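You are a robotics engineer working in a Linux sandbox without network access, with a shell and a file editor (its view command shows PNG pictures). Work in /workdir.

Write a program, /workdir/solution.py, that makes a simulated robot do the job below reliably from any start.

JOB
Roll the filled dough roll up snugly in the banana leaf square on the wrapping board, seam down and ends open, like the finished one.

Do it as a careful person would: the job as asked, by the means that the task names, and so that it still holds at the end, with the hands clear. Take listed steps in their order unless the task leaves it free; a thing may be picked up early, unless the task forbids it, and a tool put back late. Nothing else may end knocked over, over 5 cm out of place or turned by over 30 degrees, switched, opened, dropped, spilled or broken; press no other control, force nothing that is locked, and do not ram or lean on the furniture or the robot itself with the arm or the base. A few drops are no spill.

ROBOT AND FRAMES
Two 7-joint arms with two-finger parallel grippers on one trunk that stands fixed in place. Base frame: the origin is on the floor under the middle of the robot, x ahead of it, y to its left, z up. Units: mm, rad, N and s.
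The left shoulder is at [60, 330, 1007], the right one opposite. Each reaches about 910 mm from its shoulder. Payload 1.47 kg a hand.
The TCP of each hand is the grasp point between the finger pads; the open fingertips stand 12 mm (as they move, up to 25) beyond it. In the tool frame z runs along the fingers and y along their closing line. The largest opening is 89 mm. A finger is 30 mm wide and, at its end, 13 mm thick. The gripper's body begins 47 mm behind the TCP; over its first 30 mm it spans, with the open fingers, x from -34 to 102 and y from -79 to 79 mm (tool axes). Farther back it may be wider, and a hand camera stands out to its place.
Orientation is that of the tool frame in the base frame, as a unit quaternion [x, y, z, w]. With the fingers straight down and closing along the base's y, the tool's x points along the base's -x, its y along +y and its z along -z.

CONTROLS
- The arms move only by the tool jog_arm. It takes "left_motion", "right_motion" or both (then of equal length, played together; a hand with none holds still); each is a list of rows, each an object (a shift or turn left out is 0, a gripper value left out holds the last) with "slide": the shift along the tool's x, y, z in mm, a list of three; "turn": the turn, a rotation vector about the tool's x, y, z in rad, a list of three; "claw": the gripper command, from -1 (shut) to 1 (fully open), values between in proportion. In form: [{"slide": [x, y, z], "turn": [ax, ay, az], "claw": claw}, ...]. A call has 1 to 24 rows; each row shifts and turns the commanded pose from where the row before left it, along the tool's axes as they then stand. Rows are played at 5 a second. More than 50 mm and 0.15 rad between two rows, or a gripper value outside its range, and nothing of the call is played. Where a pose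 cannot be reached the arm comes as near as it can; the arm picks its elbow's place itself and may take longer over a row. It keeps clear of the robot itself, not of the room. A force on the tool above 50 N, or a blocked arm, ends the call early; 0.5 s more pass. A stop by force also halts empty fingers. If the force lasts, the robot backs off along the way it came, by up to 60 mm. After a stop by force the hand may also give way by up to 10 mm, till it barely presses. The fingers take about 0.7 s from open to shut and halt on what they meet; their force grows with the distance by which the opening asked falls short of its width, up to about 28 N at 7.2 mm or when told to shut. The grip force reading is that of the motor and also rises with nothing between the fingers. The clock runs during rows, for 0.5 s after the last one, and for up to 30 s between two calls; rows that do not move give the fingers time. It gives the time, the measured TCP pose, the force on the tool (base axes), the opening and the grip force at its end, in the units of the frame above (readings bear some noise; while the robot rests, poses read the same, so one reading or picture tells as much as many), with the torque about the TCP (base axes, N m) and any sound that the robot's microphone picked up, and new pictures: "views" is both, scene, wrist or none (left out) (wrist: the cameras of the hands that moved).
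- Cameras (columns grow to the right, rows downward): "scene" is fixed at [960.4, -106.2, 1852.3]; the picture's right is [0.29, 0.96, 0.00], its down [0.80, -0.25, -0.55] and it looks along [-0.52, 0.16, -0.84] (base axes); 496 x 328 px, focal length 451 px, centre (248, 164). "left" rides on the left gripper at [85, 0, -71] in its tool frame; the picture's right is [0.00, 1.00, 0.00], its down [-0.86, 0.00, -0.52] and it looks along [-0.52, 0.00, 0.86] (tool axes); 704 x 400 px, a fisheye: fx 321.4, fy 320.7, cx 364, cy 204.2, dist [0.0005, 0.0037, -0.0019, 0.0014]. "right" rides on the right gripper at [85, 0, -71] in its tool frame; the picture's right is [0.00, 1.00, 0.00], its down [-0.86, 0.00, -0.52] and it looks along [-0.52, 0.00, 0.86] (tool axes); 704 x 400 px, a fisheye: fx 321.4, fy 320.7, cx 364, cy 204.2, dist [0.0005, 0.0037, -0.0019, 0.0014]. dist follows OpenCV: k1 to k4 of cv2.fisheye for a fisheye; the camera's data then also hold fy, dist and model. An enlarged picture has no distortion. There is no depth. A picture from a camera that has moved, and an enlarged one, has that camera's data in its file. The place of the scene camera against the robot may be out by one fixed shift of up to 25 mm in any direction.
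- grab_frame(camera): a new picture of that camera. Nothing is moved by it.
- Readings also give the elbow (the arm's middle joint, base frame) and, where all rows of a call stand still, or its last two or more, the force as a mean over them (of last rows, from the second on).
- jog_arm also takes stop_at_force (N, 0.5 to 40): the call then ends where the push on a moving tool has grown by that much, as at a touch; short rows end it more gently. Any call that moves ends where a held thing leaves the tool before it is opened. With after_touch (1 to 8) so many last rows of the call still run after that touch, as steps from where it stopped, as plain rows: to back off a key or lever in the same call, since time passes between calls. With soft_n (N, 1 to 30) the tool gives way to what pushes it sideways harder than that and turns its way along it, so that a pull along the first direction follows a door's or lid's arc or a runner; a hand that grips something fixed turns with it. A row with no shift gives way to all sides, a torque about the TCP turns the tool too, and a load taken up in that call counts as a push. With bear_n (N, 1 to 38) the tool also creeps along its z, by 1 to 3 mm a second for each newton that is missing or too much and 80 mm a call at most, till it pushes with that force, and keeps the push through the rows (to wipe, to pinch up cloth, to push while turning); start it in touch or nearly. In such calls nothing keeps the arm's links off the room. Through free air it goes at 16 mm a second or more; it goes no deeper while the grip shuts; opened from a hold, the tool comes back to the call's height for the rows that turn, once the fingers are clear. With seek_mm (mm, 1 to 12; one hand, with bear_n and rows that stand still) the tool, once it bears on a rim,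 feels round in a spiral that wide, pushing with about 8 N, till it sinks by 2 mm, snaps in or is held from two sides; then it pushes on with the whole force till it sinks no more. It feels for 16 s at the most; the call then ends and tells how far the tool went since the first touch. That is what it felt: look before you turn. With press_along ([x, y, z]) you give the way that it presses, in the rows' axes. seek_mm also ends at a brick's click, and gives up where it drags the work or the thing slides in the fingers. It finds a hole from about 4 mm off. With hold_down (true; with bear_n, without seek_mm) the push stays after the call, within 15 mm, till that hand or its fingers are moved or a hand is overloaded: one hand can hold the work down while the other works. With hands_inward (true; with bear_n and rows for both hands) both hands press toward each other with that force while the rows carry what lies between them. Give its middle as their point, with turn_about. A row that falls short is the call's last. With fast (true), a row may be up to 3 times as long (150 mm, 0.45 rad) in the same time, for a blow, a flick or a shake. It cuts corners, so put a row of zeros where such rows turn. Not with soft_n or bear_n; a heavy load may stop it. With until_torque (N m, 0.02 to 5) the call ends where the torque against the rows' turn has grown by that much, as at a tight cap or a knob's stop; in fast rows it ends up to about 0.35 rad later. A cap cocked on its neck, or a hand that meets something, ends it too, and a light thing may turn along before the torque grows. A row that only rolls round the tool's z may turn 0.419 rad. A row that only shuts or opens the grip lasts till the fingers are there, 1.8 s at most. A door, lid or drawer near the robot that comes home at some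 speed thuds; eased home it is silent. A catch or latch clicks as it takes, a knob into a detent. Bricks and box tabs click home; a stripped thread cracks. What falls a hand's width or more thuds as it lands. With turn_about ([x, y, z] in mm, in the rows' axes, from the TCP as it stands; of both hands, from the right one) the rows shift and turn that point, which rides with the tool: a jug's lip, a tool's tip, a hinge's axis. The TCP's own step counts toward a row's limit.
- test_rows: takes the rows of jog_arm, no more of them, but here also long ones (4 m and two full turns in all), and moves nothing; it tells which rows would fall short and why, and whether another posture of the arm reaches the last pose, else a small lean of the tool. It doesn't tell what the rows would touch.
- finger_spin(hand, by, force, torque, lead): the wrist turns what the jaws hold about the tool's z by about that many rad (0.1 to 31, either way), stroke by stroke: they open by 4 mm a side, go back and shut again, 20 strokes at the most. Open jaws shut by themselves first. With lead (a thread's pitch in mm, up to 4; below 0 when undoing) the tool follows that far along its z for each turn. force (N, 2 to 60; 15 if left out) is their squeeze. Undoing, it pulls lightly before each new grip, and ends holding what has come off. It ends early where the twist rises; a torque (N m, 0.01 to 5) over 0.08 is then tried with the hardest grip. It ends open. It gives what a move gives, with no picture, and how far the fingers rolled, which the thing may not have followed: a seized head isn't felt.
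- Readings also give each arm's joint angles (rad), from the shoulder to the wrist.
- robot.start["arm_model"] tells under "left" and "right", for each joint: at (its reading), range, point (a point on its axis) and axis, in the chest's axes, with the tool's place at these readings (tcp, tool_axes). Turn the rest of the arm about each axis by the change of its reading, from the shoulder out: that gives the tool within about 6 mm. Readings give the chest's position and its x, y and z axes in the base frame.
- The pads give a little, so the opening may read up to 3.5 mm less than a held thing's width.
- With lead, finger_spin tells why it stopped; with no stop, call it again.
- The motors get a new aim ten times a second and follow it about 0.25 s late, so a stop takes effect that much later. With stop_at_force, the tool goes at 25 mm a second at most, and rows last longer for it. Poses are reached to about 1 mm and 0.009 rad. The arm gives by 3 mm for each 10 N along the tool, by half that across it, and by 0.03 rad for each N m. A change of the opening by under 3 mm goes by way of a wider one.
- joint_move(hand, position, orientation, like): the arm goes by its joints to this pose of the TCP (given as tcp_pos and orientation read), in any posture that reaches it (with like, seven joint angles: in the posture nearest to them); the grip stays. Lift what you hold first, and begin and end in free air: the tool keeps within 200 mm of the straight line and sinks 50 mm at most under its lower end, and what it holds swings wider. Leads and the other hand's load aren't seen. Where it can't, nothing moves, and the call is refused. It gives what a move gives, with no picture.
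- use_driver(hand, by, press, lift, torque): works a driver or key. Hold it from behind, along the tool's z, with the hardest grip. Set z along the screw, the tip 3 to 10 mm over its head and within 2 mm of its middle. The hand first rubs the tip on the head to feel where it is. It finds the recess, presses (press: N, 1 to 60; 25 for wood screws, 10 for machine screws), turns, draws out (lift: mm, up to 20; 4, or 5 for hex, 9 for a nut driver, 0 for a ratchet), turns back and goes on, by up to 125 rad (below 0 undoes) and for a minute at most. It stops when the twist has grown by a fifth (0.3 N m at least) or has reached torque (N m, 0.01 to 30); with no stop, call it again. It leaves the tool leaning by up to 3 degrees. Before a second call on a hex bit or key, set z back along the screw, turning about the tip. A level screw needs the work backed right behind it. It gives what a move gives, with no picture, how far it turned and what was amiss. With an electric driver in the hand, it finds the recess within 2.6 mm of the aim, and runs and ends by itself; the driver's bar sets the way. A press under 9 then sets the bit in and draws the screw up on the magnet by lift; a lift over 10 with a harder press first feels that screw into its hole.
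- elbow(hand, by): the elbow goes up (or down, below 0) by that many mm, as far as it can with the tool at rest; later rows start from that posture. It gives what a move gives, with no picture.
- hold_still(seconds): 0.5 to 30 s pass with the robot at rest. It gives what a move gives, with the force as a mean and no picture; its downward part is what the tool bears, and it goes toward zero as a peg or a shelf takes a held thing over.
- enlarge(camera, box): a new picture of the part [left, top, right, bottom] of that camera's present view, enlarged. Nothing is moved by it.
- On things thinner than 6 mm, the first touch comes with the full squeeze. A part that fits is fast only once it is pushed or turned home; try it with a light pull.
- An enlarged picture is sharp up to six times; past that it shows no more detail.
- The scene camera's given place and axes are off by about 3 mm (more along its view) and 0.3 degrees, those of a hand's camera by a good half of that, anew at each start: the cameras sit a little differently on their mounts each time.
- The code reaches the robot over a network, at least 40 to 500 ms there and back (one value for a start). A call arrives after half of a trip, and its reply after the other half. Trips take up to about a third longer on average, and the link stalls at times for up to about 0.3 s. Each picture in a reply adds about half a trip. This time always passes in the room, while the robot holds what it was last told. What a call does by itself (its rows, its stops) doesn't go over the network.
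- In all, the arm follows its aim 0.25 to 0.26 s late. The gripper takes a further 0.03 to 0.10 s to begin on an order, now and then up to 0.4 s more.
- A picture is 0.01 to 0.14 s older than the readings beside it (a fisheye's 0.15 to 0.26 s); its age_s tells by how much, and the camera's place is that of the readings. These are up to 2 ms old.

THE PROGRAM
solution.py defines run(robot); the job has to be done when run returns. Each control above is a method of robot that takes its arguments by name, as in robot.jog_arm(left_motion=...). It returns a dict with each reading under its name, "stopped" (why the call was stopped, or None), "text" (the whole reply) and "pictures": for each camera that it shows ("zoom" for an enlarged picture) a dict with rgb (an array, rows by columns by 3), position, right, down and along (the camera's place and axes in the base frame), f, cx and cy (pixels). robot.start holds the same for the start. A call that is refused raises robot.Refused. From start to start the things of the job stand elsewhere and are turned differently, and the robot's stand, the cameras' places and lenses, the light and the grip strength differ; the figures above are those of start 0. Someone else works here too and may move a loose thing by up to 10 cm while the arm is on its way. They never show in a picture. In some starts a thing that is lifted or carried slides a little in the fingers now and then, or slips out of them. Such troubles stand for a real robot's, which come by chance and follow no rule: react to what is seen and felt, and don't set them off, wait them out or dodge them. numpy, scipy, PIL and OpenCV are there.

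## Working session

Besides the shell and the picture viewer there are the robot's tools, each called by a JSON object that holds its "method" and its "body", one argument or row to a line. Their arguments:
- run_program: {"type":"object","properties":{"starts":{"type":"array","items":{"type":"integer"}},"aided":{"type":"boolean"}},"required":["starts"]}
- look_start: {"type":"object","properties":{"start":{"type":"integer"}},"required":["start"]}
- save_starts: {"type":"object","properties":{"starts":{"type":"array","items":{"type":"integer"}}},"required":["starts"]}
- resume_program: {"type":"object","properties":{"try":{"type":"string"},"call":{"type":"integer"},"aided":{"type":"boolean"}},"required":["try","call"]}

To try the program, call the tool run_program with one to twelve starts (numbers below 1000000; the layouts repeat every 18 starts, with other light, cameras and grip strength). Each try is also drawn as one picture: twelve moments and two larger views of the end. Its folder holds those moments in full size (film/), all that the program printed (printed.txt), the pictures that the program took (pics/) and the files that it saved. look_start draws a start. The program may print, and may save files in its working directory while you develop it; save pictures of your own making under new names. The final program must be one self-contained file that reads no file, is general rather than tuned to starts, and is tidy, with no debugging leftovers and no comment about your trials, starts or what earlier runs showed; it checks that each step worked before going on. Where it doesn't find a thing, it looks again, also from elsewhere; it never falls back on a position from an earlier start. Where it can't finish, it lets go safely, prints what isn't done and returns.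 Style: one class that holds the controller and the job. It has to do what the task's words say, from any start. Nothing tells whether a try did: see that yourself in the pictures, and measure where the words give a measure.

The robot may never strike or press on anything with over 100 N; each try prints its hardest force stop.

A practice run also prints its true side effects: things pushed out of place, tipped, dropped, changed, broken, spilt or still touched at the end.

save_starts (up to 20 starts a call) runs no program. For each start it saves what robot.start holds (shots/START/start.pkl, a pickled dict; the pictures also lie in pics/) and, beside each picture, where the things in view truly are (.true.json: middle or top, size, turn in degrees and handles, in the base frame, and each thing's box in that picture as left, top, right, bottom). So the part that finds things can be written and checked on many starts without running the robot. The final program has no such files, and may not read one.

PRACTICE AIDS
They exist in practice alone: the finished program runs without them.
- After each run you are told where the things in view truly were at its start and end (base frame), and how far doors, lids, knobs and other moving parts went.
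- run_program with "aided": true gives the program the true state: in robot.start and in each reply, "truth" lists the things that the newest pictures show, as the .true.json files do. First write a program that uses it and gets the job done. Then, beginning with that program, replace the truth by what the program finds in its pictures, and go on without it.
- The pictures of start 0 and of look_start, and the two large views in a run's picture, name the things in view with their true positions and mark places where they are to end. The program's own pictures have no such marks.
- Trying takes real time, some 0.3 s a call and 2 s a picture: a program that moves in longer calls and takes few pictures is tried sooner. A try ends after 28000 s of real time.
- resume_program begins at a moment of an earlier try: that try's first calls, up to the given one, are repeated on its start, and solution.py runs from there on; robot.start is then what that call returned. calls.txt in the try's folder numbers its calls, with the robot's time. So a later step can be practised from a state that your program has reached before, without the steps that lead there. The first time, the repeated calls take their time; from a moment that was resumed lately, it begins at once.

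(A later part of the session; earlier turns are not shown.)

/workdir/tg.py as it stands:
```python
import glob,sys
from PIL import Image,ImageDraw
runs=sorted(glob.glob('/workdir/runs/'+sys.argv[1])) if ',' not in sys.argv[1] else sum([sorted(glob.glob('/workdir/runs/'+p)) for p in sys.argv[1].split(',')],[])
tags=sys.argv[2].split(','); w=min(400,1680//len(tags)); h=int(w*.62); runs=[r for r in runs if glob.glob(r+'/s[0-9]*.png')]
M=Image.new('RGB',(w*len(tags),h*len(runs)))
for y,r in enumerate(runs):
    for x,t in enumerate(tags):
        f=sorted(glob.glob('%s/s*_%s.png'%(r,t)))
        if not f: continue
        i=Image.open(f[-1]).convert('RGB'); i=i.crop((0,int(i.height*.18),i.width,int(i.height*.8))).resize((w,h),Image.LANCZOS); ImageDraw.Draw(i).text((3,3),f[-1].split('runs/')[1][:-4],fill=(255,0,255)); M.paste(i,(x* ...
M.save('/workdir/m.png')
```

View /workdir/m.png

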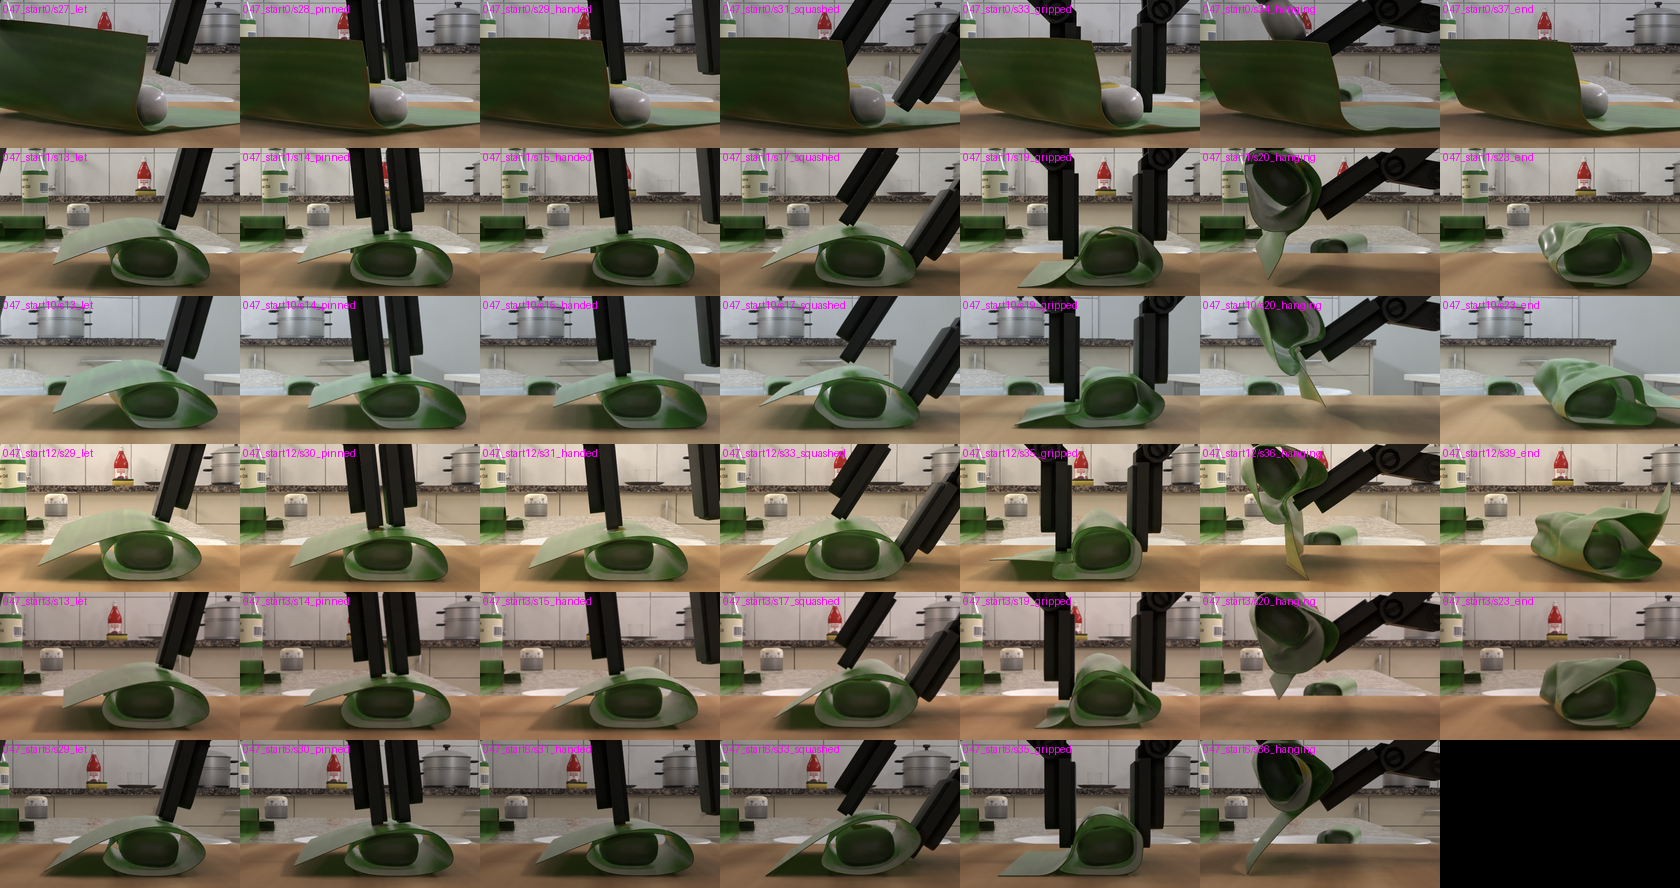

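View /workdir/start0/pics/000_scene.png

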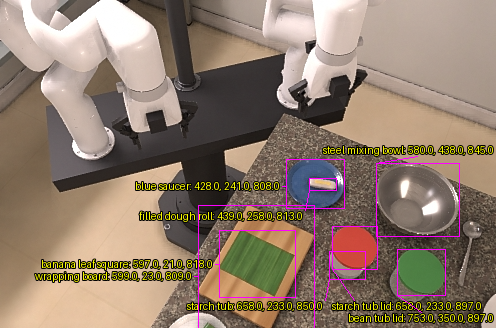

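```bash
cd /workdir && for s in 1 3 10 12 6; do echo == $s; cat runs/047_start$s/printed.txt | tail -16; done; ls runs/047_start1; nproc
```

```text
== 1
survey leaf [16.8  0.2  0. ] -0.2 dough [73.  -0.6  9. ] 0
survey leaf [-20.3   0.3   0. ] -0.6 dough [36.1 -0.8  9. ] 0
opened   t 92 (-22 -58 -1) (94 -62 46) (-19 57 -1) (94 52 49) top 49 | D [71.6  0.4  9. ] y1 t9 | tip [19.9  0.1  4.7] w 70.5 Fz 0.1 0.5
kept     t114 (-22 -58 -1) (85 -61 12) (-19 57 -1) (87 54 3) top 34 | D [71.6  0.4  9. ] y1 t9 | tip [-3.4 -7.3 59.9] w 70.5 Fz 0.3 1.0
let      t150 (53 -59 12) (115 -56 14) (51 55 4) (110 59 9) top 25 | D [72.2 -0.4  9. ] y1 t8 | tip [66.5  0.4 21.4] w 80.4 Fz 0.1 0.8
pinned   t162 (49 -60 7) (111 -58 11) (50 56 9) (107 57 9) top 20 | D [73.   0.3  9. ] y1 t6 | tip [68.   0.8 18.4] w 3.0 Fz 1.4 -0.5
handed   t166 (47 -60 6) (109 -59 12) (48 54 9) (107 56 11) top 19 | D [71.5 -1.1  9. ] y1 t8 | tip [33.8 -0.1 21.9] w 35.6 Fz 0.5 0.7
squashed t175 (57 -59 9) (116 -57 9) (56 56 4) (114 57 7) top 23 | D [78.   0.6  9. ] y2 t8 | tip [57.2 -0.5  5.8] w 26.5 Fz -0.6 0.0
gripped  t186 (51 -58 7) (106 -58 0) (53 56 10) (107 57 0) top 23 | D [71.7  1.8  9. ] y0 t7 | tip [58.5 -0.2  6.4] w 26.1 Fz 0.9 -0.2
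hanging  t202 (94 -59 35) (120 -52 57) (84 56 39) (112 61 45) top 67 | D [102.1   0.4  43. ] y1 t44 | tip [95.7  0.5 31.2] w 26.1 Fz -0.4 0.1
down     t214 (60 -59 8) (101 -48 19) (50 57 10) (85 61 10) top 24 | D [70.8 -0.3  9. ] y1 t1 | tip [58.1  0.2  8.6] w 25.6 Fz 3.3 0.0
end      t220 (55 -59 10) (96 -52 14) (50 59 12) (85 61 9) top 23 | D [69.4 -0.2  9. ] y-1 t8 | tip [48.1  0.2 70.1] w 46.2 Fz 0.5 0.0
== 3
survey leaf [17.2 -0.1  0. ] 0.1 dough [72.4  0.4  9. ] 0
survey leaf [-19.2   0.2   0. ] 0.1 dough [35.6  1.   9. ] 1
opened   t 82 (-23 -49 -1) (93 -60 46) (-13 66 0) (92 55 27) top 52 | D [72.4  0.8  9. ] y1 t3 | tip [19.6 -0.6  6.6] w 70.0 Fz -1.0 -0.2
kept     t102 (-23 -48 -1) (86 -59 9) (-13 66 0) (88 56 8) top 30 | D [72.4  0.8  9. ] y1 t3 | tip [-1.7 -9.5 61.6] w 70.0 Fz 0.2 -0.5
let      t135 (54 -55 14) (114 -48 9) (52 60 6) (104 66 9) top 24 | D [72.4  0.8  9. ] y1 t3 | tip [67.3  0.6 22.2] w 79.9 Fz 0.4 -0.4
pinned   t146 (47 -55 5) (108 -54 9) (51 59 5) (104 62 9) top 18 | D [72.4  0.8  9. ] y0 t2 | tip [69.1  0.6 17.6] w 2.8 Fz 0.7 0.0
handed   t149 (44 -56 9) (103 -54 5) (48 59 6) (100 61 8) top 21 | D [68.9  0.1  9. ] y-1 t4 | tip [36.6  0.5 23. ] w 36.3 Fz 0.1 -0.3
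squashed t157 (54 -58 16) (112 -54 1) (54 57 10) (108 60 4) top 25 | D [74.5 -1.4  9. ] y0 t2 | tip [58.8 -1.7  5.8] w 24.6 Fz -0.1 0.2
gripped  t167 (54 -59 7) (98 -57 0) (54 55 11) (101 56 0) top 29 | D [73.  -2.8 10. ] y0 t6 | tip [59.3  0.3  6.6] w 27.0 Fz 1.0 0.2
hanging  t181 (92 -60 44) (118 -52 58) (77 54 38) (107 60 45) top 64 | D [101.4   1.   43. ] y2 t33 | tip [95.4 -1.6 30.7] w 26.5 Fz -0.1 -0.4
down     t192 (61 -59 8) (96 -51 6) (47 58 12) (82 61 13) top 27 | D [71.7  2.9 10. ] y0 t9 | tip [58.1  0.1  8.5] w 26.7 Fz 1.7 -0.1
end      t198 (60 -58 10) (95 -51 5) (48 59 13) (83 61 10) top 27 | D [72.5  3.6  9. ] y0 t11 | tip [50.   0.3 69.3] w 45.8 Fz -0.1 0.1
== 10
survey leaf [15.2 -2.6  0. ] 0.9 dough [72.6  1.9  9. ] 1
survey leaf [-20.2  -3.3   0. ] 0.3 dough [37.7  0.2  9. ] 0
opened   t 78 (-18 -60 -1) (96 -56 49) (-21 55 -1) (95 58 47) top 49 | D [72.5 -1.5  9. ] y2 t9 | tip [21.1  2.   6.2] w 69.3 Fz -0.2 0.1
kept     t 98 (-18 -60 -1) (87 -58 6) (-21 55 -1) (87 58 10) top 31 | D [72.5 -1.5  9. ] y2 t9 | tip [ 0.  -8.1 59.9] w 69.3 Fz -0.3 0.2
let      t131 (54 -59 8) (112 -58 16) (49 56 6) (111 57 6) top 25 | D [72.5 -1.5  9. ] y2 t9 | tip [67.2  1.3 20.8] w 79.5 Fz -0.2 0.0
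pinned   t141 (50 -59 5) (111 -55 10) (45 56 3) (104 60 8) top 19 | D [72.5 -1.5  9. ] y2 t1 | tip [69.5  0.3 17.9] w 3.4 Fz 1.0 0.3
handed   t143 (49 -59 4) (108 -56 9) (45 56 2) (102 58 8) top 19 | D [71.5 -1.8  9. ] y2 t1 | tip [35.7 -0.2 21.5] w 35.5 Fz 0.3 -0.1
squashed t150 (55 -58 7) (117 -57 9) (55 56 5) (115 57 9) top 21 | D [77.1 -3.3  9. ] y0 t8 | tip [57.2  0.5  7.5] w 27.2 Fz 0.3 -0.1
gripped  t158 (53 -59 9) (108 -61 0) (53 54 10) (110 54 1) top 21 | D [72.1 -3.7  9. ] y0 t14 | tip [59.2 -2.   5.9] w 26.1 Fz 0.5 -0.8
hanging  t172 (91 -60 8) (122 -55 48) (83 56 35) (106 59 47) top 64 | D [102.    0.7  43. ] y1 t54 | tip [96.1 -0.6 30.7] w 26.1 Fz -0.3 0.7
down     t181 (37 -59 4) (99 -52 12) (33 55 9) (82 60 13) top 23 | D [72.9  0.7  9. ] y1 t1 | tip [60.  -0.1  8. ] w 25.4 Fz 0.2 0.0
end      t186 (40 -62 16) (100 -52 13) (27 52 7) (83 60 9) top 26 | D [72.9  0.7  9. ] y0 t1 | tip [49.  -1.8 71.2] w 45.9 Fz 0.2 0.5
== 12
survey leaf [17.  -0.5  0. ] -0.2 dough [71.   0.8  9. ] 1
survey leaf [17.5 -0.5  0. ] 0.2 dough [75.2 -0.7  9. ] 0
survey leaf [17.5 -0.5  0. ] 0.2 dough [75.2 -0.7  9. ] 0
survey leaf [17.2 -0.1  0. ] 0.2 dough [71.6 -1.3  9. ] 0
survey leaf [17.3  0.6  0. ] -0.8 dough [73.1  0.1  9. ] -1
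survey leaf [-20.5   2.3   0. ] -1.1 dough [34.9  1.4  9. ] -1
opened   t166 (-19 -58 -1) (92 -60 47) (-18 57 -1) (91 55 42) top 48 | D [73.8  0.8  9. ] y1 t4 | tip [20.6  0.6  5.7] w 70.0 Fz 0.1 0.8
kept     t187 (-19 -58 -1) (87 -60 11) (-18 57 -1) (87 55 4) top 33 | D [73.8  0.8  9. ] y1 t4 | tip [ 0.1 -7.6 60.5] w 69.7 Fz -0.7 0.5
let      t220 (53 -59 10) (115 -59 16) (54 56 8) (115 55 6) top 25 | D [73.8  0.8  9. ] y1 t4 | tip [68.9 -0.4 21.3] w 79.6 Fz 0.6 -0.6
pinned   t232 (51 -58 6) (112 -56 9) (50 57 3) (110 58 6) top 19 | D [73.2  1.5  9. ] y1 t2 | tip [70.1  0.5 17.5] w 2.5 Fz 0.2 0.1
handed   t235 (51 -59 7) (112 -58 9) (51 56 4) (110 57 5) top 19 | D [72.4  0.8  9. ] y1 t3 | tip [36.8 -0.4 20.8] w 35.9 Fz -0.2 -0.6
squashed t244 (58 -59 11) (118 -59 5) (59 56 7) (118 56 2) top 22 | D [78.8 -0.1  9. ] y0 t4 | tip [59.  -0.4  5.7] w 27.0 Fz 1.0 -0.3
gripped  t254 (60 -58 13) (119 -57 0) (60 56 9) (117 57 8) top 26 | D [73.8  0.8  9. ] y0 t11 | tip [60.3  0.1  6.6] w 26.8 Fz 0.1 0.3
hanging  t269 (92 -59 7) (126 -53 47) (81 55 40) (108 60 44) top 63 | D [103.5  -1.7  43. ] y0 t51 | tip [97.2  0.6 30.9] w 26.0 Fz 0.5 -0.2
down     t280 (54 -60 5) (97 -54 2) (51 55 5) (82 59 10) top 37 | D [73.8 -2.1  9. ] y0 t12 | tip [60.5 -0.6  8.1] w 26.0 Fz 1.3 0.3
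end      t286 (53 -59 9) (98 -50 9) (45 56 7) (75 62 12) top 40 | D [71.7  0.1  9. ] y8 t2 | tip [51.   0.4 70.6] w 46.0 Fz 0.7 0.7
== 6
survey leaf [16.8 -0.3  0. ] 0.1 dough [70.9  0.6  9. ] 1
survey leaf [16.3 -0.3  0. ] 0.2 dough [73.8 -0.7  9. ] 0
survey leaf [16.3 -0.3  0. ] 0.2 dough [73.8 -0.7  9. ] 1
survey leaf [16.1 -0.3  0. ] 0.4 dough [70.2 -0.2  9. ] 1
survey leaf [16.1 -0.3  0. ] 0.4 dough [71.7 -0.1  9. ] 0
survey leaf [-20.7   2.    0. ] -0.7 dough [34.8  1.4  9. ] -1
opened   t158 (-21 -56 -1) (96 -59 44) (-18 59 -1) (96 55 40) top 46 | D [73.   1.3  9. ] y1 t9 | tip [21.6  0.4  5.6] w 69.4 Fz -0.3 -0.5
kept     t178 (-21 -56 -1) (87 -58 10) (-18 59 -1) (88 56 11) top 27 | D [73.   1.3  9. ] y1 t9 | tip [-0.5 -8.3 60.7] w 69.4 Fz 0.4 0.9
let      t210 (52 -58 9) (112 -60 6) (52 56 9) (113 56 2) top 21 | D [73.   1.3  9. ] y2 t8 | tip [68.6  0.  20.3] w 79.5 Fz -0.7 0.6
pinned   t221 (51 -57 8) (112 -56 7) (50 57 6) (109 59 4) top 19 | D [73.7  2.1  9. ] y2 t5 | tip [69.6  0.7 17.9] w 3.1 Fz 0.1 0.0
handed   t224 (49 -58 7) (111 -57 7) (49 56 5) (109 57 4) top 18 | D [73.   1.3  9. ] y1 t1 | tip [35.2 -0.3 21.2] w 36.3 Fz 0.3 -0.1
squashed t232 (55 -58 16) (114 -57 0) (54 57 14) (113 57 0) top 24 | D [74.4  1.4  9. ] y2 t8 | tip [58.7 -0.5  5.8] w 26.4 Fz 0.1 0.3
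gripped  t240 (60 -59 9) (116 -58 0) (61 56 9) (116 57 0) top 26 | D [73.8 -0.8  9. ] y0 t9 | tip [60.9  0.6  7.1] w 26.2 Fz 0.0 -0.3
hanging  t255 (96 -59 34) (117 -60 10) (80 55 38) (108 61 43) top 66 | D [103.5  -1.1  41. ] y-1 t67 | tip [96.7  0.1 30. ] w 25.6 Fz 0.3 -0.6
SETBACK the right hand was stopped: stopped in row 1 (right hand): the held thing left the tool; the commanded pose is now the measured one
fail     t261 (80 -54 34) (113 -57 5) (73 57 24) (114 56 0) top 41 | D [100.7  -1.2  13. ] y0 t111 | tip [88.9  0.8 14.3] w 23.3 Fz 0.4 0.2
calls.txt
film
film.png
k00_survey.pkl
k01_dough.pkl
k02_dough.pkl
k03_carry.pkl
k04_survey.pkl
k05_survey.pkl
k06_clamped.pkl
k07_turned.pkl
k08_opened.pkl
k09_kept.pkl
k10_over.pkl
k11_on.pkl
k12_let.pkl
k13_pinned.pkl
k14_handed.pkl
k15_low.pkl
k16_squashed.pkl
k17_round.pkl
k18_gripped.pkl
k19_hanging.pkl
k20_trailing.pkl
k21_down.pkl
k22_end.pkl
pics
printed.txt
s13_let.png
s14_pinned.png
s15_handed.png
s16_low.png
s17_squashed.png
s18_round.png
s19_gripped.png
s20_hanging.png
s21_trailing.png
s22_down.png
s23_end.png
solution.py
2
```

```bash
cd /workdir && ls xp; for f in $(ls e*.py | sort -V); do echo "--- $f $(wc -l < $f) $(grep -o "snap('[a-zA-Z0-9_%]*'" $f | cut -d"'" -f2 | tr '\n' ' ') $(grep -o '#.*' $f | head -4 | tr '\n' ' ')"; done; ls runs | cut -d_ -f1 | uniq -c | tr '\n' ' '
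```

```text
base.py
d_job_040.py
d_job_045.py
x1.py
x2.py
x3.py
x4.py
--- e1.py 20  # look along the axis of the finished roll 
--- e2.py 20 start over down lift open away  
--- e3.py 15 start touch w%d up up rel  
--- e4.py 28 start ready p%d  # drag the leaf 
--- e5.py 13  
--- e6.py 27 press drag  #b.test(h,[b.FP(40,60,0,24,0),b.FP(40,20,45,24,0),b.FP(40,30,60,24,0)]) #b.test(h,[b.FP(-10,60,0,24,0),b.FP(-10,10,-45,24,0),b.FP(-10,10,-70,24,0)]) # finger outline: touch bare board beyond the leaf # leaf on board 
--- e7.py 11  
--- e8.py 32  # friction: dough on leaf / leaf on board 
--- e9.py 13  
--- e10.py 6  
--- e11.py 7  
--- e12.py 13  
--- e13.py 18  
--- e14.py 10  
--- e15.py 15  
--- e16.py 21  
--- e17.py 18  
--- e18.py 17  
--- e19.py 24  
--- e20.py 25  
--- e21.py 7  
--- e22.py 25  
--- e23.py 6  
      1 002       1 003       1 004       1 005       1 006       1 007       1 008       1 009       1 010       1 011       1 012       1 013       1 014       1 015       1 016       1 017       1 018       1 019       1 020       1 021       1 022       1 023       1 024       1 025       1 026       1 027       1 028       1 029       1 030       1 031       1 032       1 033       2 034       2 035       1 036       2 037       2 038       2 039       2 040       1 041       1 042       1 043       1 044       6 045       8 046       7 047 
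```

```bash
cd /workdir && for r in runs/0[0-4]*; do n=$(ls $r/s[0-9]*.png 2>/dev/null | wc -l); [ $n -gt 0 ] && echo "$r: $(ls $r/s[0-9]*.png | sed 's/.*\/s[0-9]*_//; s/.png//' | tr '\n' ' ' | cut -c1-150)"; done | awk -F_ '!s[$1]++'
```

```text
runs/003_start8: start over down lift open away away_sc 
runs/004_start17: start touch w50 w40 w30 w20 w10 up up up_sc rel rel_sc 
runs/005_start17: start start 
runs/006_start17: start touch w50 w40 w30 w20 w10 up up up_sc rel rel_sc 
runs/007_start17: start ready p2 p3 p4 p5 p6 p7 p8 p9 p10 p11 p12 p13 
runs/008_start17: start t1 t2 t3 t4 u1 u2 u3 u4 u5 u6 u7 u8 
runs/010_start17: press drag 
runs/012_start8: start w7 w9 w11 w13 t1 t2 t3 t4 t5 t6 t7 t8 t9 t10 
runs/013_start17: clamp open open2 up touch drag drag2 
runs/014_start8: start h1 h2 h4 h6 h7 h8 h9 end 
runs/015_start17: clamp q1 q3 q4 q5 q6 q7 q8 
runs/016_start17: m3 m5 w1 w3 w5 
runs/017_start17: w1 w2 w3 w4 w6 
runs/018_start17: c1 c2 c3 c4 t1 t2 y p0 p1 p2 
runs/021_start17: placed a3 a5 a6 a7 a8 a9 a10 yaw down 
runs/022_start17: hold_sc hold_l free_sc free_l 
runs/023_start17: a1 a3 a5 a6 a8 b2 b5 b7 down 
runs/024_start17: start a4 a6 hold_sc hold_l free_sc free_l b3_sc b3_l b5_sc b5_l left c1 c2 c3 d2 d5 d7 
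runs/025_start17: free_sc free_l b5_sc b5_l b6_sc b6_l b7_sc b7_l left c1 c2 c3 d2 d5 d7 
runs/026_start17: b5_sc b5_l b7_sc b7_l left c1 c2 c3 
runs/027_start17: pinned_sc pinned_l clamp up back low t1 t2 t3 set open end end_sc end_l 
runs/029_start17: a5 a6 a8 yaw w4 w6 left c1 c2 c3 c4 c5 
runs/030_start17: t1 t2 t3 t4 t5 t6 t7 t8 t9 t10 t11 wait 
runs/031_start17: a7 yaw w6 left c1 c2 c3 c4 c5 c6 
runs/032_start17: a7 yaw w4 left c1 c2 c3 c4 c5 c6 
runs/033_start17: 0 c1 c2 c3 c4 c5 c6 c7 c8 c9 
runs/035_start0: gripped hanging trailing down end 
runs/037_start0: gripped hanging trailing down end 
runs/038_start10: gripped hanging trailing down end 
runs/039_start3: gripped hanging trailing down end 
runs/040_start3: let shut handed low squashed wiped round gripped hanging trailing down end 
runs/041_start6: begin free0 beh fold free1 free1b 
runs/042_start6: fold free1 free1b press free2 
runs/043_start6: fold fold30 free1 free2 
runs/044_start6: fold free1 fold free1 fold free1 later 
runs/045_start0: clamped turned opened folded kept over on wiped let low fail 
runs/046_start0: let wiped handed low squashed round gripped fail 
runs/047_start0: let pinned handed low squashed round gripped hanging trailing down end 
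```

```bash
cd /workdir && cat > rv.py <<'E'
import glob,sys
from PIL import Image,ImageDraw
fs=[]
for p in sys.argv[1].split(','): fs+= [f for f in sorted(glob.glob('/workdir/runs/'+p)) if not f.endswith('_sc.png') and not f.endswith('_l.png')]
cols=int(sys.argv[2]); w=1680//cols; h=int(w*.66)
M=Image.new('RGB',(w*cols,h*((len(fs)+cols-1)//cols)))
for k,f in enumerate(fs):
    i=Image.open(f).convert('RGB').resize((w,h),Image.LANCZOS); ImageDraw.Draw(i).text((3,3),f.split('runs/')[1][:-4],fill=(255,0,255)); M.paste(i,(k%cols*w,k//cols*h))
M.save('/workdir/m.png')
E
python3 rv.py '027*/s[0-9]*.png,030*/s[0-9]*.png,033*/s[0-9]*.png' 7; cat runs/010_start17/printed.txt | head -30; tail -25 runs/027_start17/solution.py
```

```text
 r t 40.0 err [-0.8 -3.  -0.7] rot [-0.   0.1 -0. ] F [-1.3  0.3  0.8] w 19.6 g 0.2
 r t 41.9 err [-0.3  0.2 -0.4] rot [-0.2  0.1  0.1] F [-0.4 -0.6  0.3] w 19.6 g 0.1
STOP stopped in row 14 (right hand): the force on the tool changed by as mu
touch -30 (np.float64(146.1), np.float64(4.0), np.float64(-29.761049995422116), 19.6)
[-0.045, 0.515, 0.595, 2.046, -0.571, 0.188, -1.401]
 r t 47.6 err [0.5 0.1 0.6] rot [-0.1 -0.3  0.3] F [ 0.1 -0.5  0.3] w 19.6 g 0.0
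 r t 49.8 err [ 0.3  0.  -0.1] rot [ 0.2  0.1 -0.4] F [-0.5 -0.4  0.1] w 19.6 g 0.1
STOP stopped in row 12 (right hand): the force on the tool changed by as mu
touch -45 (np.float64(144.1), np.float64(6.3), np.float64(-44.811007282127825), 19.6)
[0.18, 0.478, 0.278, 2.229, -0.51, -0.321, -1.424]
 r t 56.0 err [ 0.5 -0.1  0.5] rot [ 0.2 -0.2  0.1] F [ 0.   0.4 -0.6] w 0.2 g 22.9
 r t 58.0 err [-0.7  0.1  0.1] rot [-0.1  0.1  0.1] F [-0.3  1.3 -0.4] w 0.2 g 22.8
free [-0.78  0.07 -0.2 ]
 r t 62.2 err [0.4 0.4 3.2] rot [-0.3 -0.1  0.1] F [-1.5  0.1  4.7] w 0.2 g 23.1
press [-0.07 -0.64  4.6 ]
 r t 66.7 err [0.3 0.5 3.3] rot [-0.3  0.   0.2] F [-1.7 -0.1  4.5] w 0.2 g 22.6
leaf/board + [-1.34 -0.07  4.7 ]
 LEAF (-26 58 0) (-27 -56 0) (123 -58 0) (123 58 0) top 0.0
 ROLL [37.9 -1.1  9. ] [72.0, 26.0, 17.0] yaw -44.0 tilt 3 [-1. 18.]
 r t 71.2 err [1.8 0.6 3.3] rot [-0.3 -0.2  0.1] F [ 0.8 -0.8  3.2] w 0.2 g 23.0
leaf/board - [-0.49 -0.49  4.1 ]
 LEAF (-33 58 0) (-34 -57 0) (116 -57 0) (117 57 0) top 0.0
 ROLL [31.5 -1.8  9. ] [72.0, 26.0, 17.0] yaw -44.0 tilt 3 [-1. 18.]
 r t 75.3 err [-1.9  0.5 -0.2] rot [-0.3  0.   0.1] F [-0.1 -1.2 -0.1] w 0.2 g 22.7
 r t 77.2 err [ 0.6  0.4 -0.1] rot [-0.3  0.   0.1] F [-0.2 -0.1 -0.5] w 0.2 g 22.5
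 r t 79.3 err [ 1.7 -0.1  1.1] rot [-0.3  0.   0.1] F [-0.2 -0.1  2.4] w 0.2 g 21.9
press [-0.64  0.49  2.6 ]
 r t 84.2 err [0.3 0.4 1.6] rot [-0.2  0.2  0.2] F [-0.8  0.7  3.4] w 0.2 g 22.5
dough + [-0.35  0.35  2.5 ]
 LEAF (-32 48 0) (-33 -68 0) (117 -69 0) (118 46 0) top 0.0
    b.jm('left',p+[0,0,100],R,like=like); b.go('left',[(p,R,1)],step=25,wait=3,views='wrist',quiet=True); b.eyecam=b.last['pictures']['left']
def run(robot):
    b=Exp(robot); b.resume(C17); h='right'; c=56.5; F=dict(flip=True)
    def S(t,a=c,rad=50,z=18): b.snap(t,a=a,rad=rad,z=z); b.rep()
    b.cmd[h]=b.FP(52.5+16,17,-15,80,-1,v=-4,**F)[:2]
    b.go(h,[b.FP(52.5+15,19,-15,80,-1,v=-4,**F)],quiet=True)
    q=holdpose(b,c,130,100); JH=(0.2,-0.06,0.22,2.918,-0.457,-0.787,1.728)
    def pin(a,v,z):
        b.go('left',[holdpose(b,a,v,38)],step=15,quiet=True); b.fix('left'); b.go('left',[holdpose(b,a,v,z)],step=4,wait=1)
    b.go('left',[(b.cmd['left'][0]+[0,0,100],b.cmd['left'][1],-1)],quiet=True)
    b.jm('left',q[0],q[1],like=JH); pin(c,28,18)
    b.go(h,[b.FP(52.5+15,40,-15,80,-1,v=-4,**F),b.FP(c+20,40,0,50,1,v=-4,**F)],step=10,quiet=True); b.fix(h); multi(b,'pinned')
    play(b,[(c+20,40,0,50),(c+20,17,0,50),(c+17.5,10,0,50),(c+14.5,5.5,0,46),(c+14,5.5,0,31),(c+12.5,5.5,0,25)],1,None,'d',v=-4,**F)
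    b.go('left',[holdpose(b,c,32,26),holdpose(b,c,90,50)],step=8,quiet=True); b.go('left',[q],step=20,quiet=True)
    towatch(b,10); S('clamp')
    P=lambda a,z:CP(b,a,z,0,25,v=-4,**F)
    b.go(h,[P(c,20),P(20,36)],step=5,wait=1); S('up',25,55)
    b.go(h,[P(-55,36)],step=8,wait=1); S('back',-40,55)
    b.go(h,[P(-55,9)],step=4,wait=1); S('low',-35,55,5)
    b.go(h,[P(-30,9)],step=3,wait=1); S('t1',-25,50,5)
    b.go(h,[P(-15,9)],step=3,wait=1); S('t2',-15,50,5)
    b.go(h,[P(20,8)],step=3,wait=1); S('t3',20,50,10)
    b.go(h,[P(40,8),P(43,5.5)],step=3,wait=1); S('set',43,45,12)
    b.go(h,[CP(b,43,5.5,0,44,v=-4,**F)],wait=3); S('open',43,45,12)
    b.go(h,[CP(b,43,70,0,44,v=-4,**F)],step=8); b.r.hold_still(seconds=3); S('end',43,45,12); multi(b,'end')
```

View /workdir/m.png

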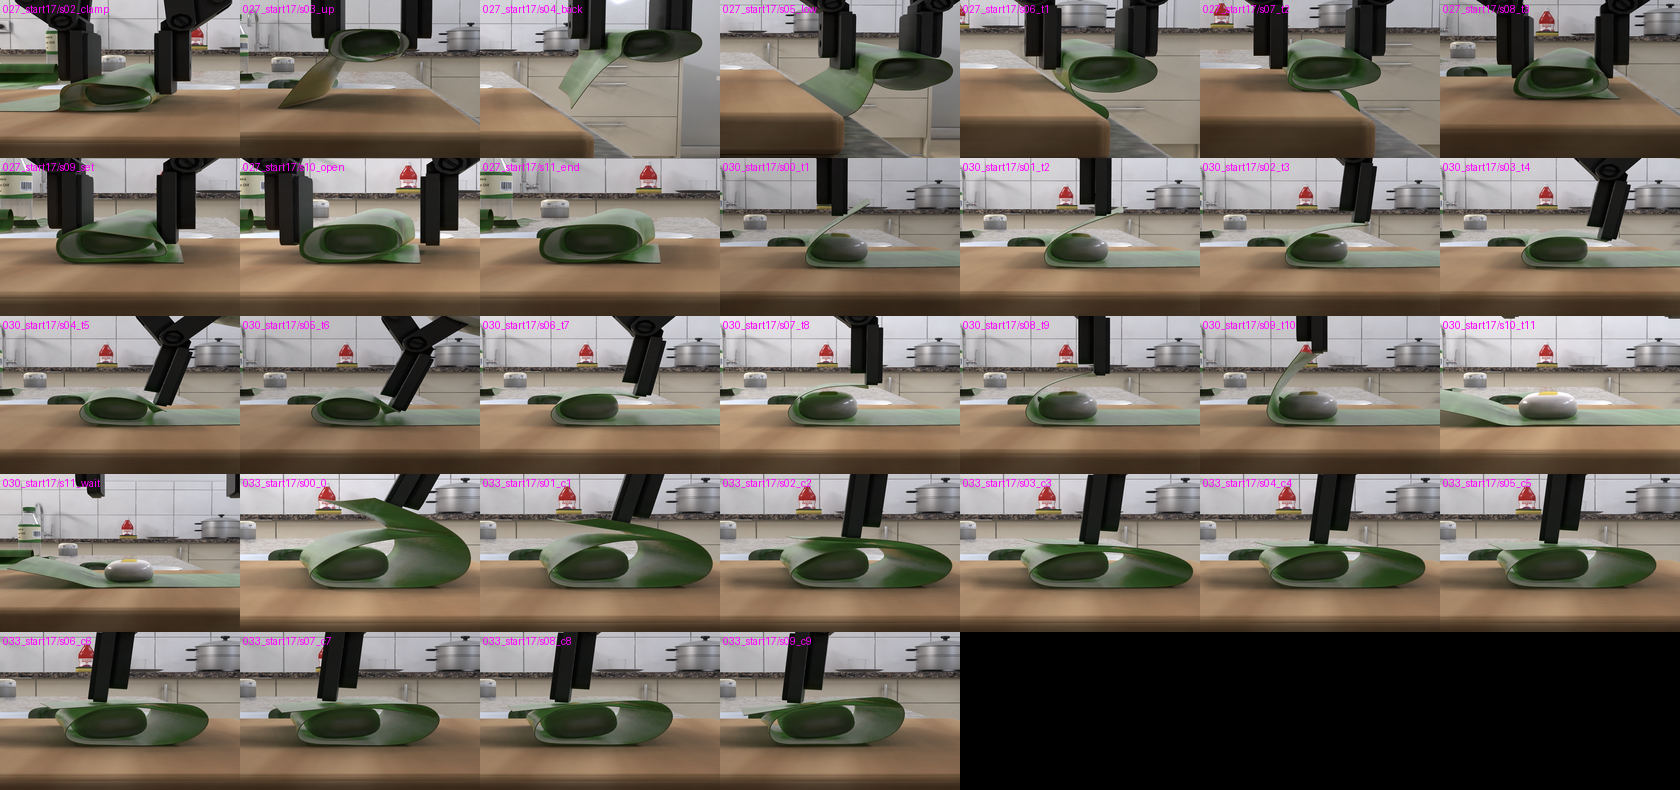

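```bash
cd /workdir && python3 tg.py '046*,040*' let,wiped,handed,squashed,gripped,end; grep -n -A12 "def roll_long_flap" runs/046_start1/solution.py | tail -8; grep -n -A22 'self.note("let")' runs/046_start1/solution.py; for s in 1 3 6 7 12; do grep -E '^(kept|let|wiped)' runs/046_start$s/printed.txt; done
```

```text
339-            self.swing("right", self.finger(NEAR, -35, 90, 40, 80), WRIST_OVER)
340-        self.scoop(80)
341-        self.trace(NEAR, [(-4, 7, 55, 80), (c - 48, 9, 55, 80), (c - 38, 19, 45, 80),
342-                          (c - 26, 27, 30, 80), (c - 16, 26, 20, 80), (c - 11, 21, 20, 80)])
343-        self.note("over")
344-        self.go("left", [self.left_finger(c + 12, 40, 19.5)], step=5, wait=0)
345-        self.trace(NEAR, [(c - 11, 21, 20, 80), (c - 5, 21, 15, 80)])
346-        self.note("on")
350:        self.note("let")
351-
352-    def grip_roll(self, c):
353-        """The far finger takes the flap over and draws it tight; the roll ends in the jaws."""
354-        self.trace(NEAR, [(c - 5, 21, 15, 80), (c + 11, 21.5, 10, 80)])
355-        self.note("wiped")
356-        self.trace(NEAR, [(c + 11, 21.5, 10, 80), (c + 11, 21.5, 8, 2)])
357-        self.trace(FAR, [(c + 13, 21.8, 8, 2), (c + 13, 21.5, -5, 2), (c + 13, 22, -5, 46)])
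358-        self.note("handed")
359-        self.trace(FAR, [(c + 13, 22, -5, 46), (c + 13, 22.5, 20, 46)])
360-        self.note("low")
361-        self.trace(NEAR, [(c - 30.2, 6.8, 20, 46), (c - 15, 6.5, 26, 33)], pace=2.0)
362-        self.note("squashed")
363-        self.trace(NEAR, [(c - 15, 6.5, 26, 33), (c - 14.5, 6.5, 15, 35), (c - 14, 7, 0, 32)], pace=2.0)
364-        self.note("round")
365-        self.trace(NEAR, [(c - 14, 7, 0, 32), (c - 12, 7, 0, 24)], pace=2.0)
366-        if not self.holding(24):
367-            raise Setback("the fingers missed the roll")
368-        self.note("gripped")
369-
370-    def set_on_seam(self, c):
371-        """Lifts the roll till its free end hangs, and lays it down on that end."""
372-        held = (self.carry([self.finger(MIDDLE, c + 1, 20, 0, 24),
kept     t134 (-24 -49 -2) (83 -60 10) (-14 65 0) (87 55 8) top 29 | D [70.9  1.3  9. ] y0 t2 | tip [-3.5 -7.7 59.9] w 69.7 Fz -0.5 -0.1
let      t169 (51 -55 13) (114 -49 9) (49 60 5) (104 66 10) top 22 | D [70.9  1.3  9. ] y0 t2 | tip [66.2 -0.6 20.1] w 79.9 Fz 0.8 0.2
wiped    t173 (58 -62 20) (115 -46 3) (50 60 11) (102 68 9) top 22 | D [70.9  1.3  9. ] y0 t2 | tip [81.7  0.6 21.6] w 79.9 Fz 0.9 -0.1
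kept     t103 (-21 -56 -1) (82 -59 10) (-18 59 -1) (88 56 3) top 32 | D [70.3  0.9  9. ] y-1 t2 | tip [-3.9 -9.8 61.3] w 70.0 Fz -0.5 0.8
let      t136 (49 -60 7) (104 -63 16) (49 55 13) (108 51 8) top 22 | D [71.7  2.3  9. ] y3 t1 | tip [65.2 -1.  20.6] w 79.8 Fz -0.5 -0.7
wiped    t139 (52 -60 13) (109 -56 11) (46 55 8) (101 58 8) top 23 | D [71.7  2.3  9. ] y3 t1 | tip [81.   0.9 22.5] w 79.8 Fz -0.5 0.4
kept     t104 (-23 -54 -1) (85 -61 9) (-15 60 0) (88 55 6) top 30 | D [71.8 -0.2  9. ] y0 t0 | tip [-1.4 -6.5 59.9] w 69.8 Fz 0.2 -0.9
let      t135 (50 -58 10) (111 -55 10) (50 57 8) (106 60 8) top 23 | D [71.8 -1.6  9. ] y0 t0 | tip [66.5 -0.  21.2] w 80.0 Fz -0.6 0.0
wiped    t138 (58 -64 17) (116 -52 1) (51 56 10) (108 62 7) top 20 | D [71.8 -1.6  9. ] y0 t0 | tip [83.8 -0.1 20.7] w 80.0 Fz 0.4 1.1
kept     t105 (-23 -56 -2) (85 -59 10) (-20 59 -1) (85 56 5) top 33 | D [70.2 -0.4  9. ] y2 t6 | tip [-4.  -7.5 59.6] w 70.2 Fz 0.6 0.3
let      t138 (53 -58 12) (114 -55 13) (50 57 6) (108 60 8) top 25 | D [70.2 -0.4  9. ] y2 t6 | tip [64.6  0.1 21.3] w 80.4 Fz 0.1 0.4
wiped    t141 (55 -58 9) (119 -51 3) (50 57 6) (108 63 2) top 22 | D [71.   0.3  9. ] y2 t6 | tip [81.2 -0.4 21.3] w 80.4 Fz 0.1 -0.4
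```

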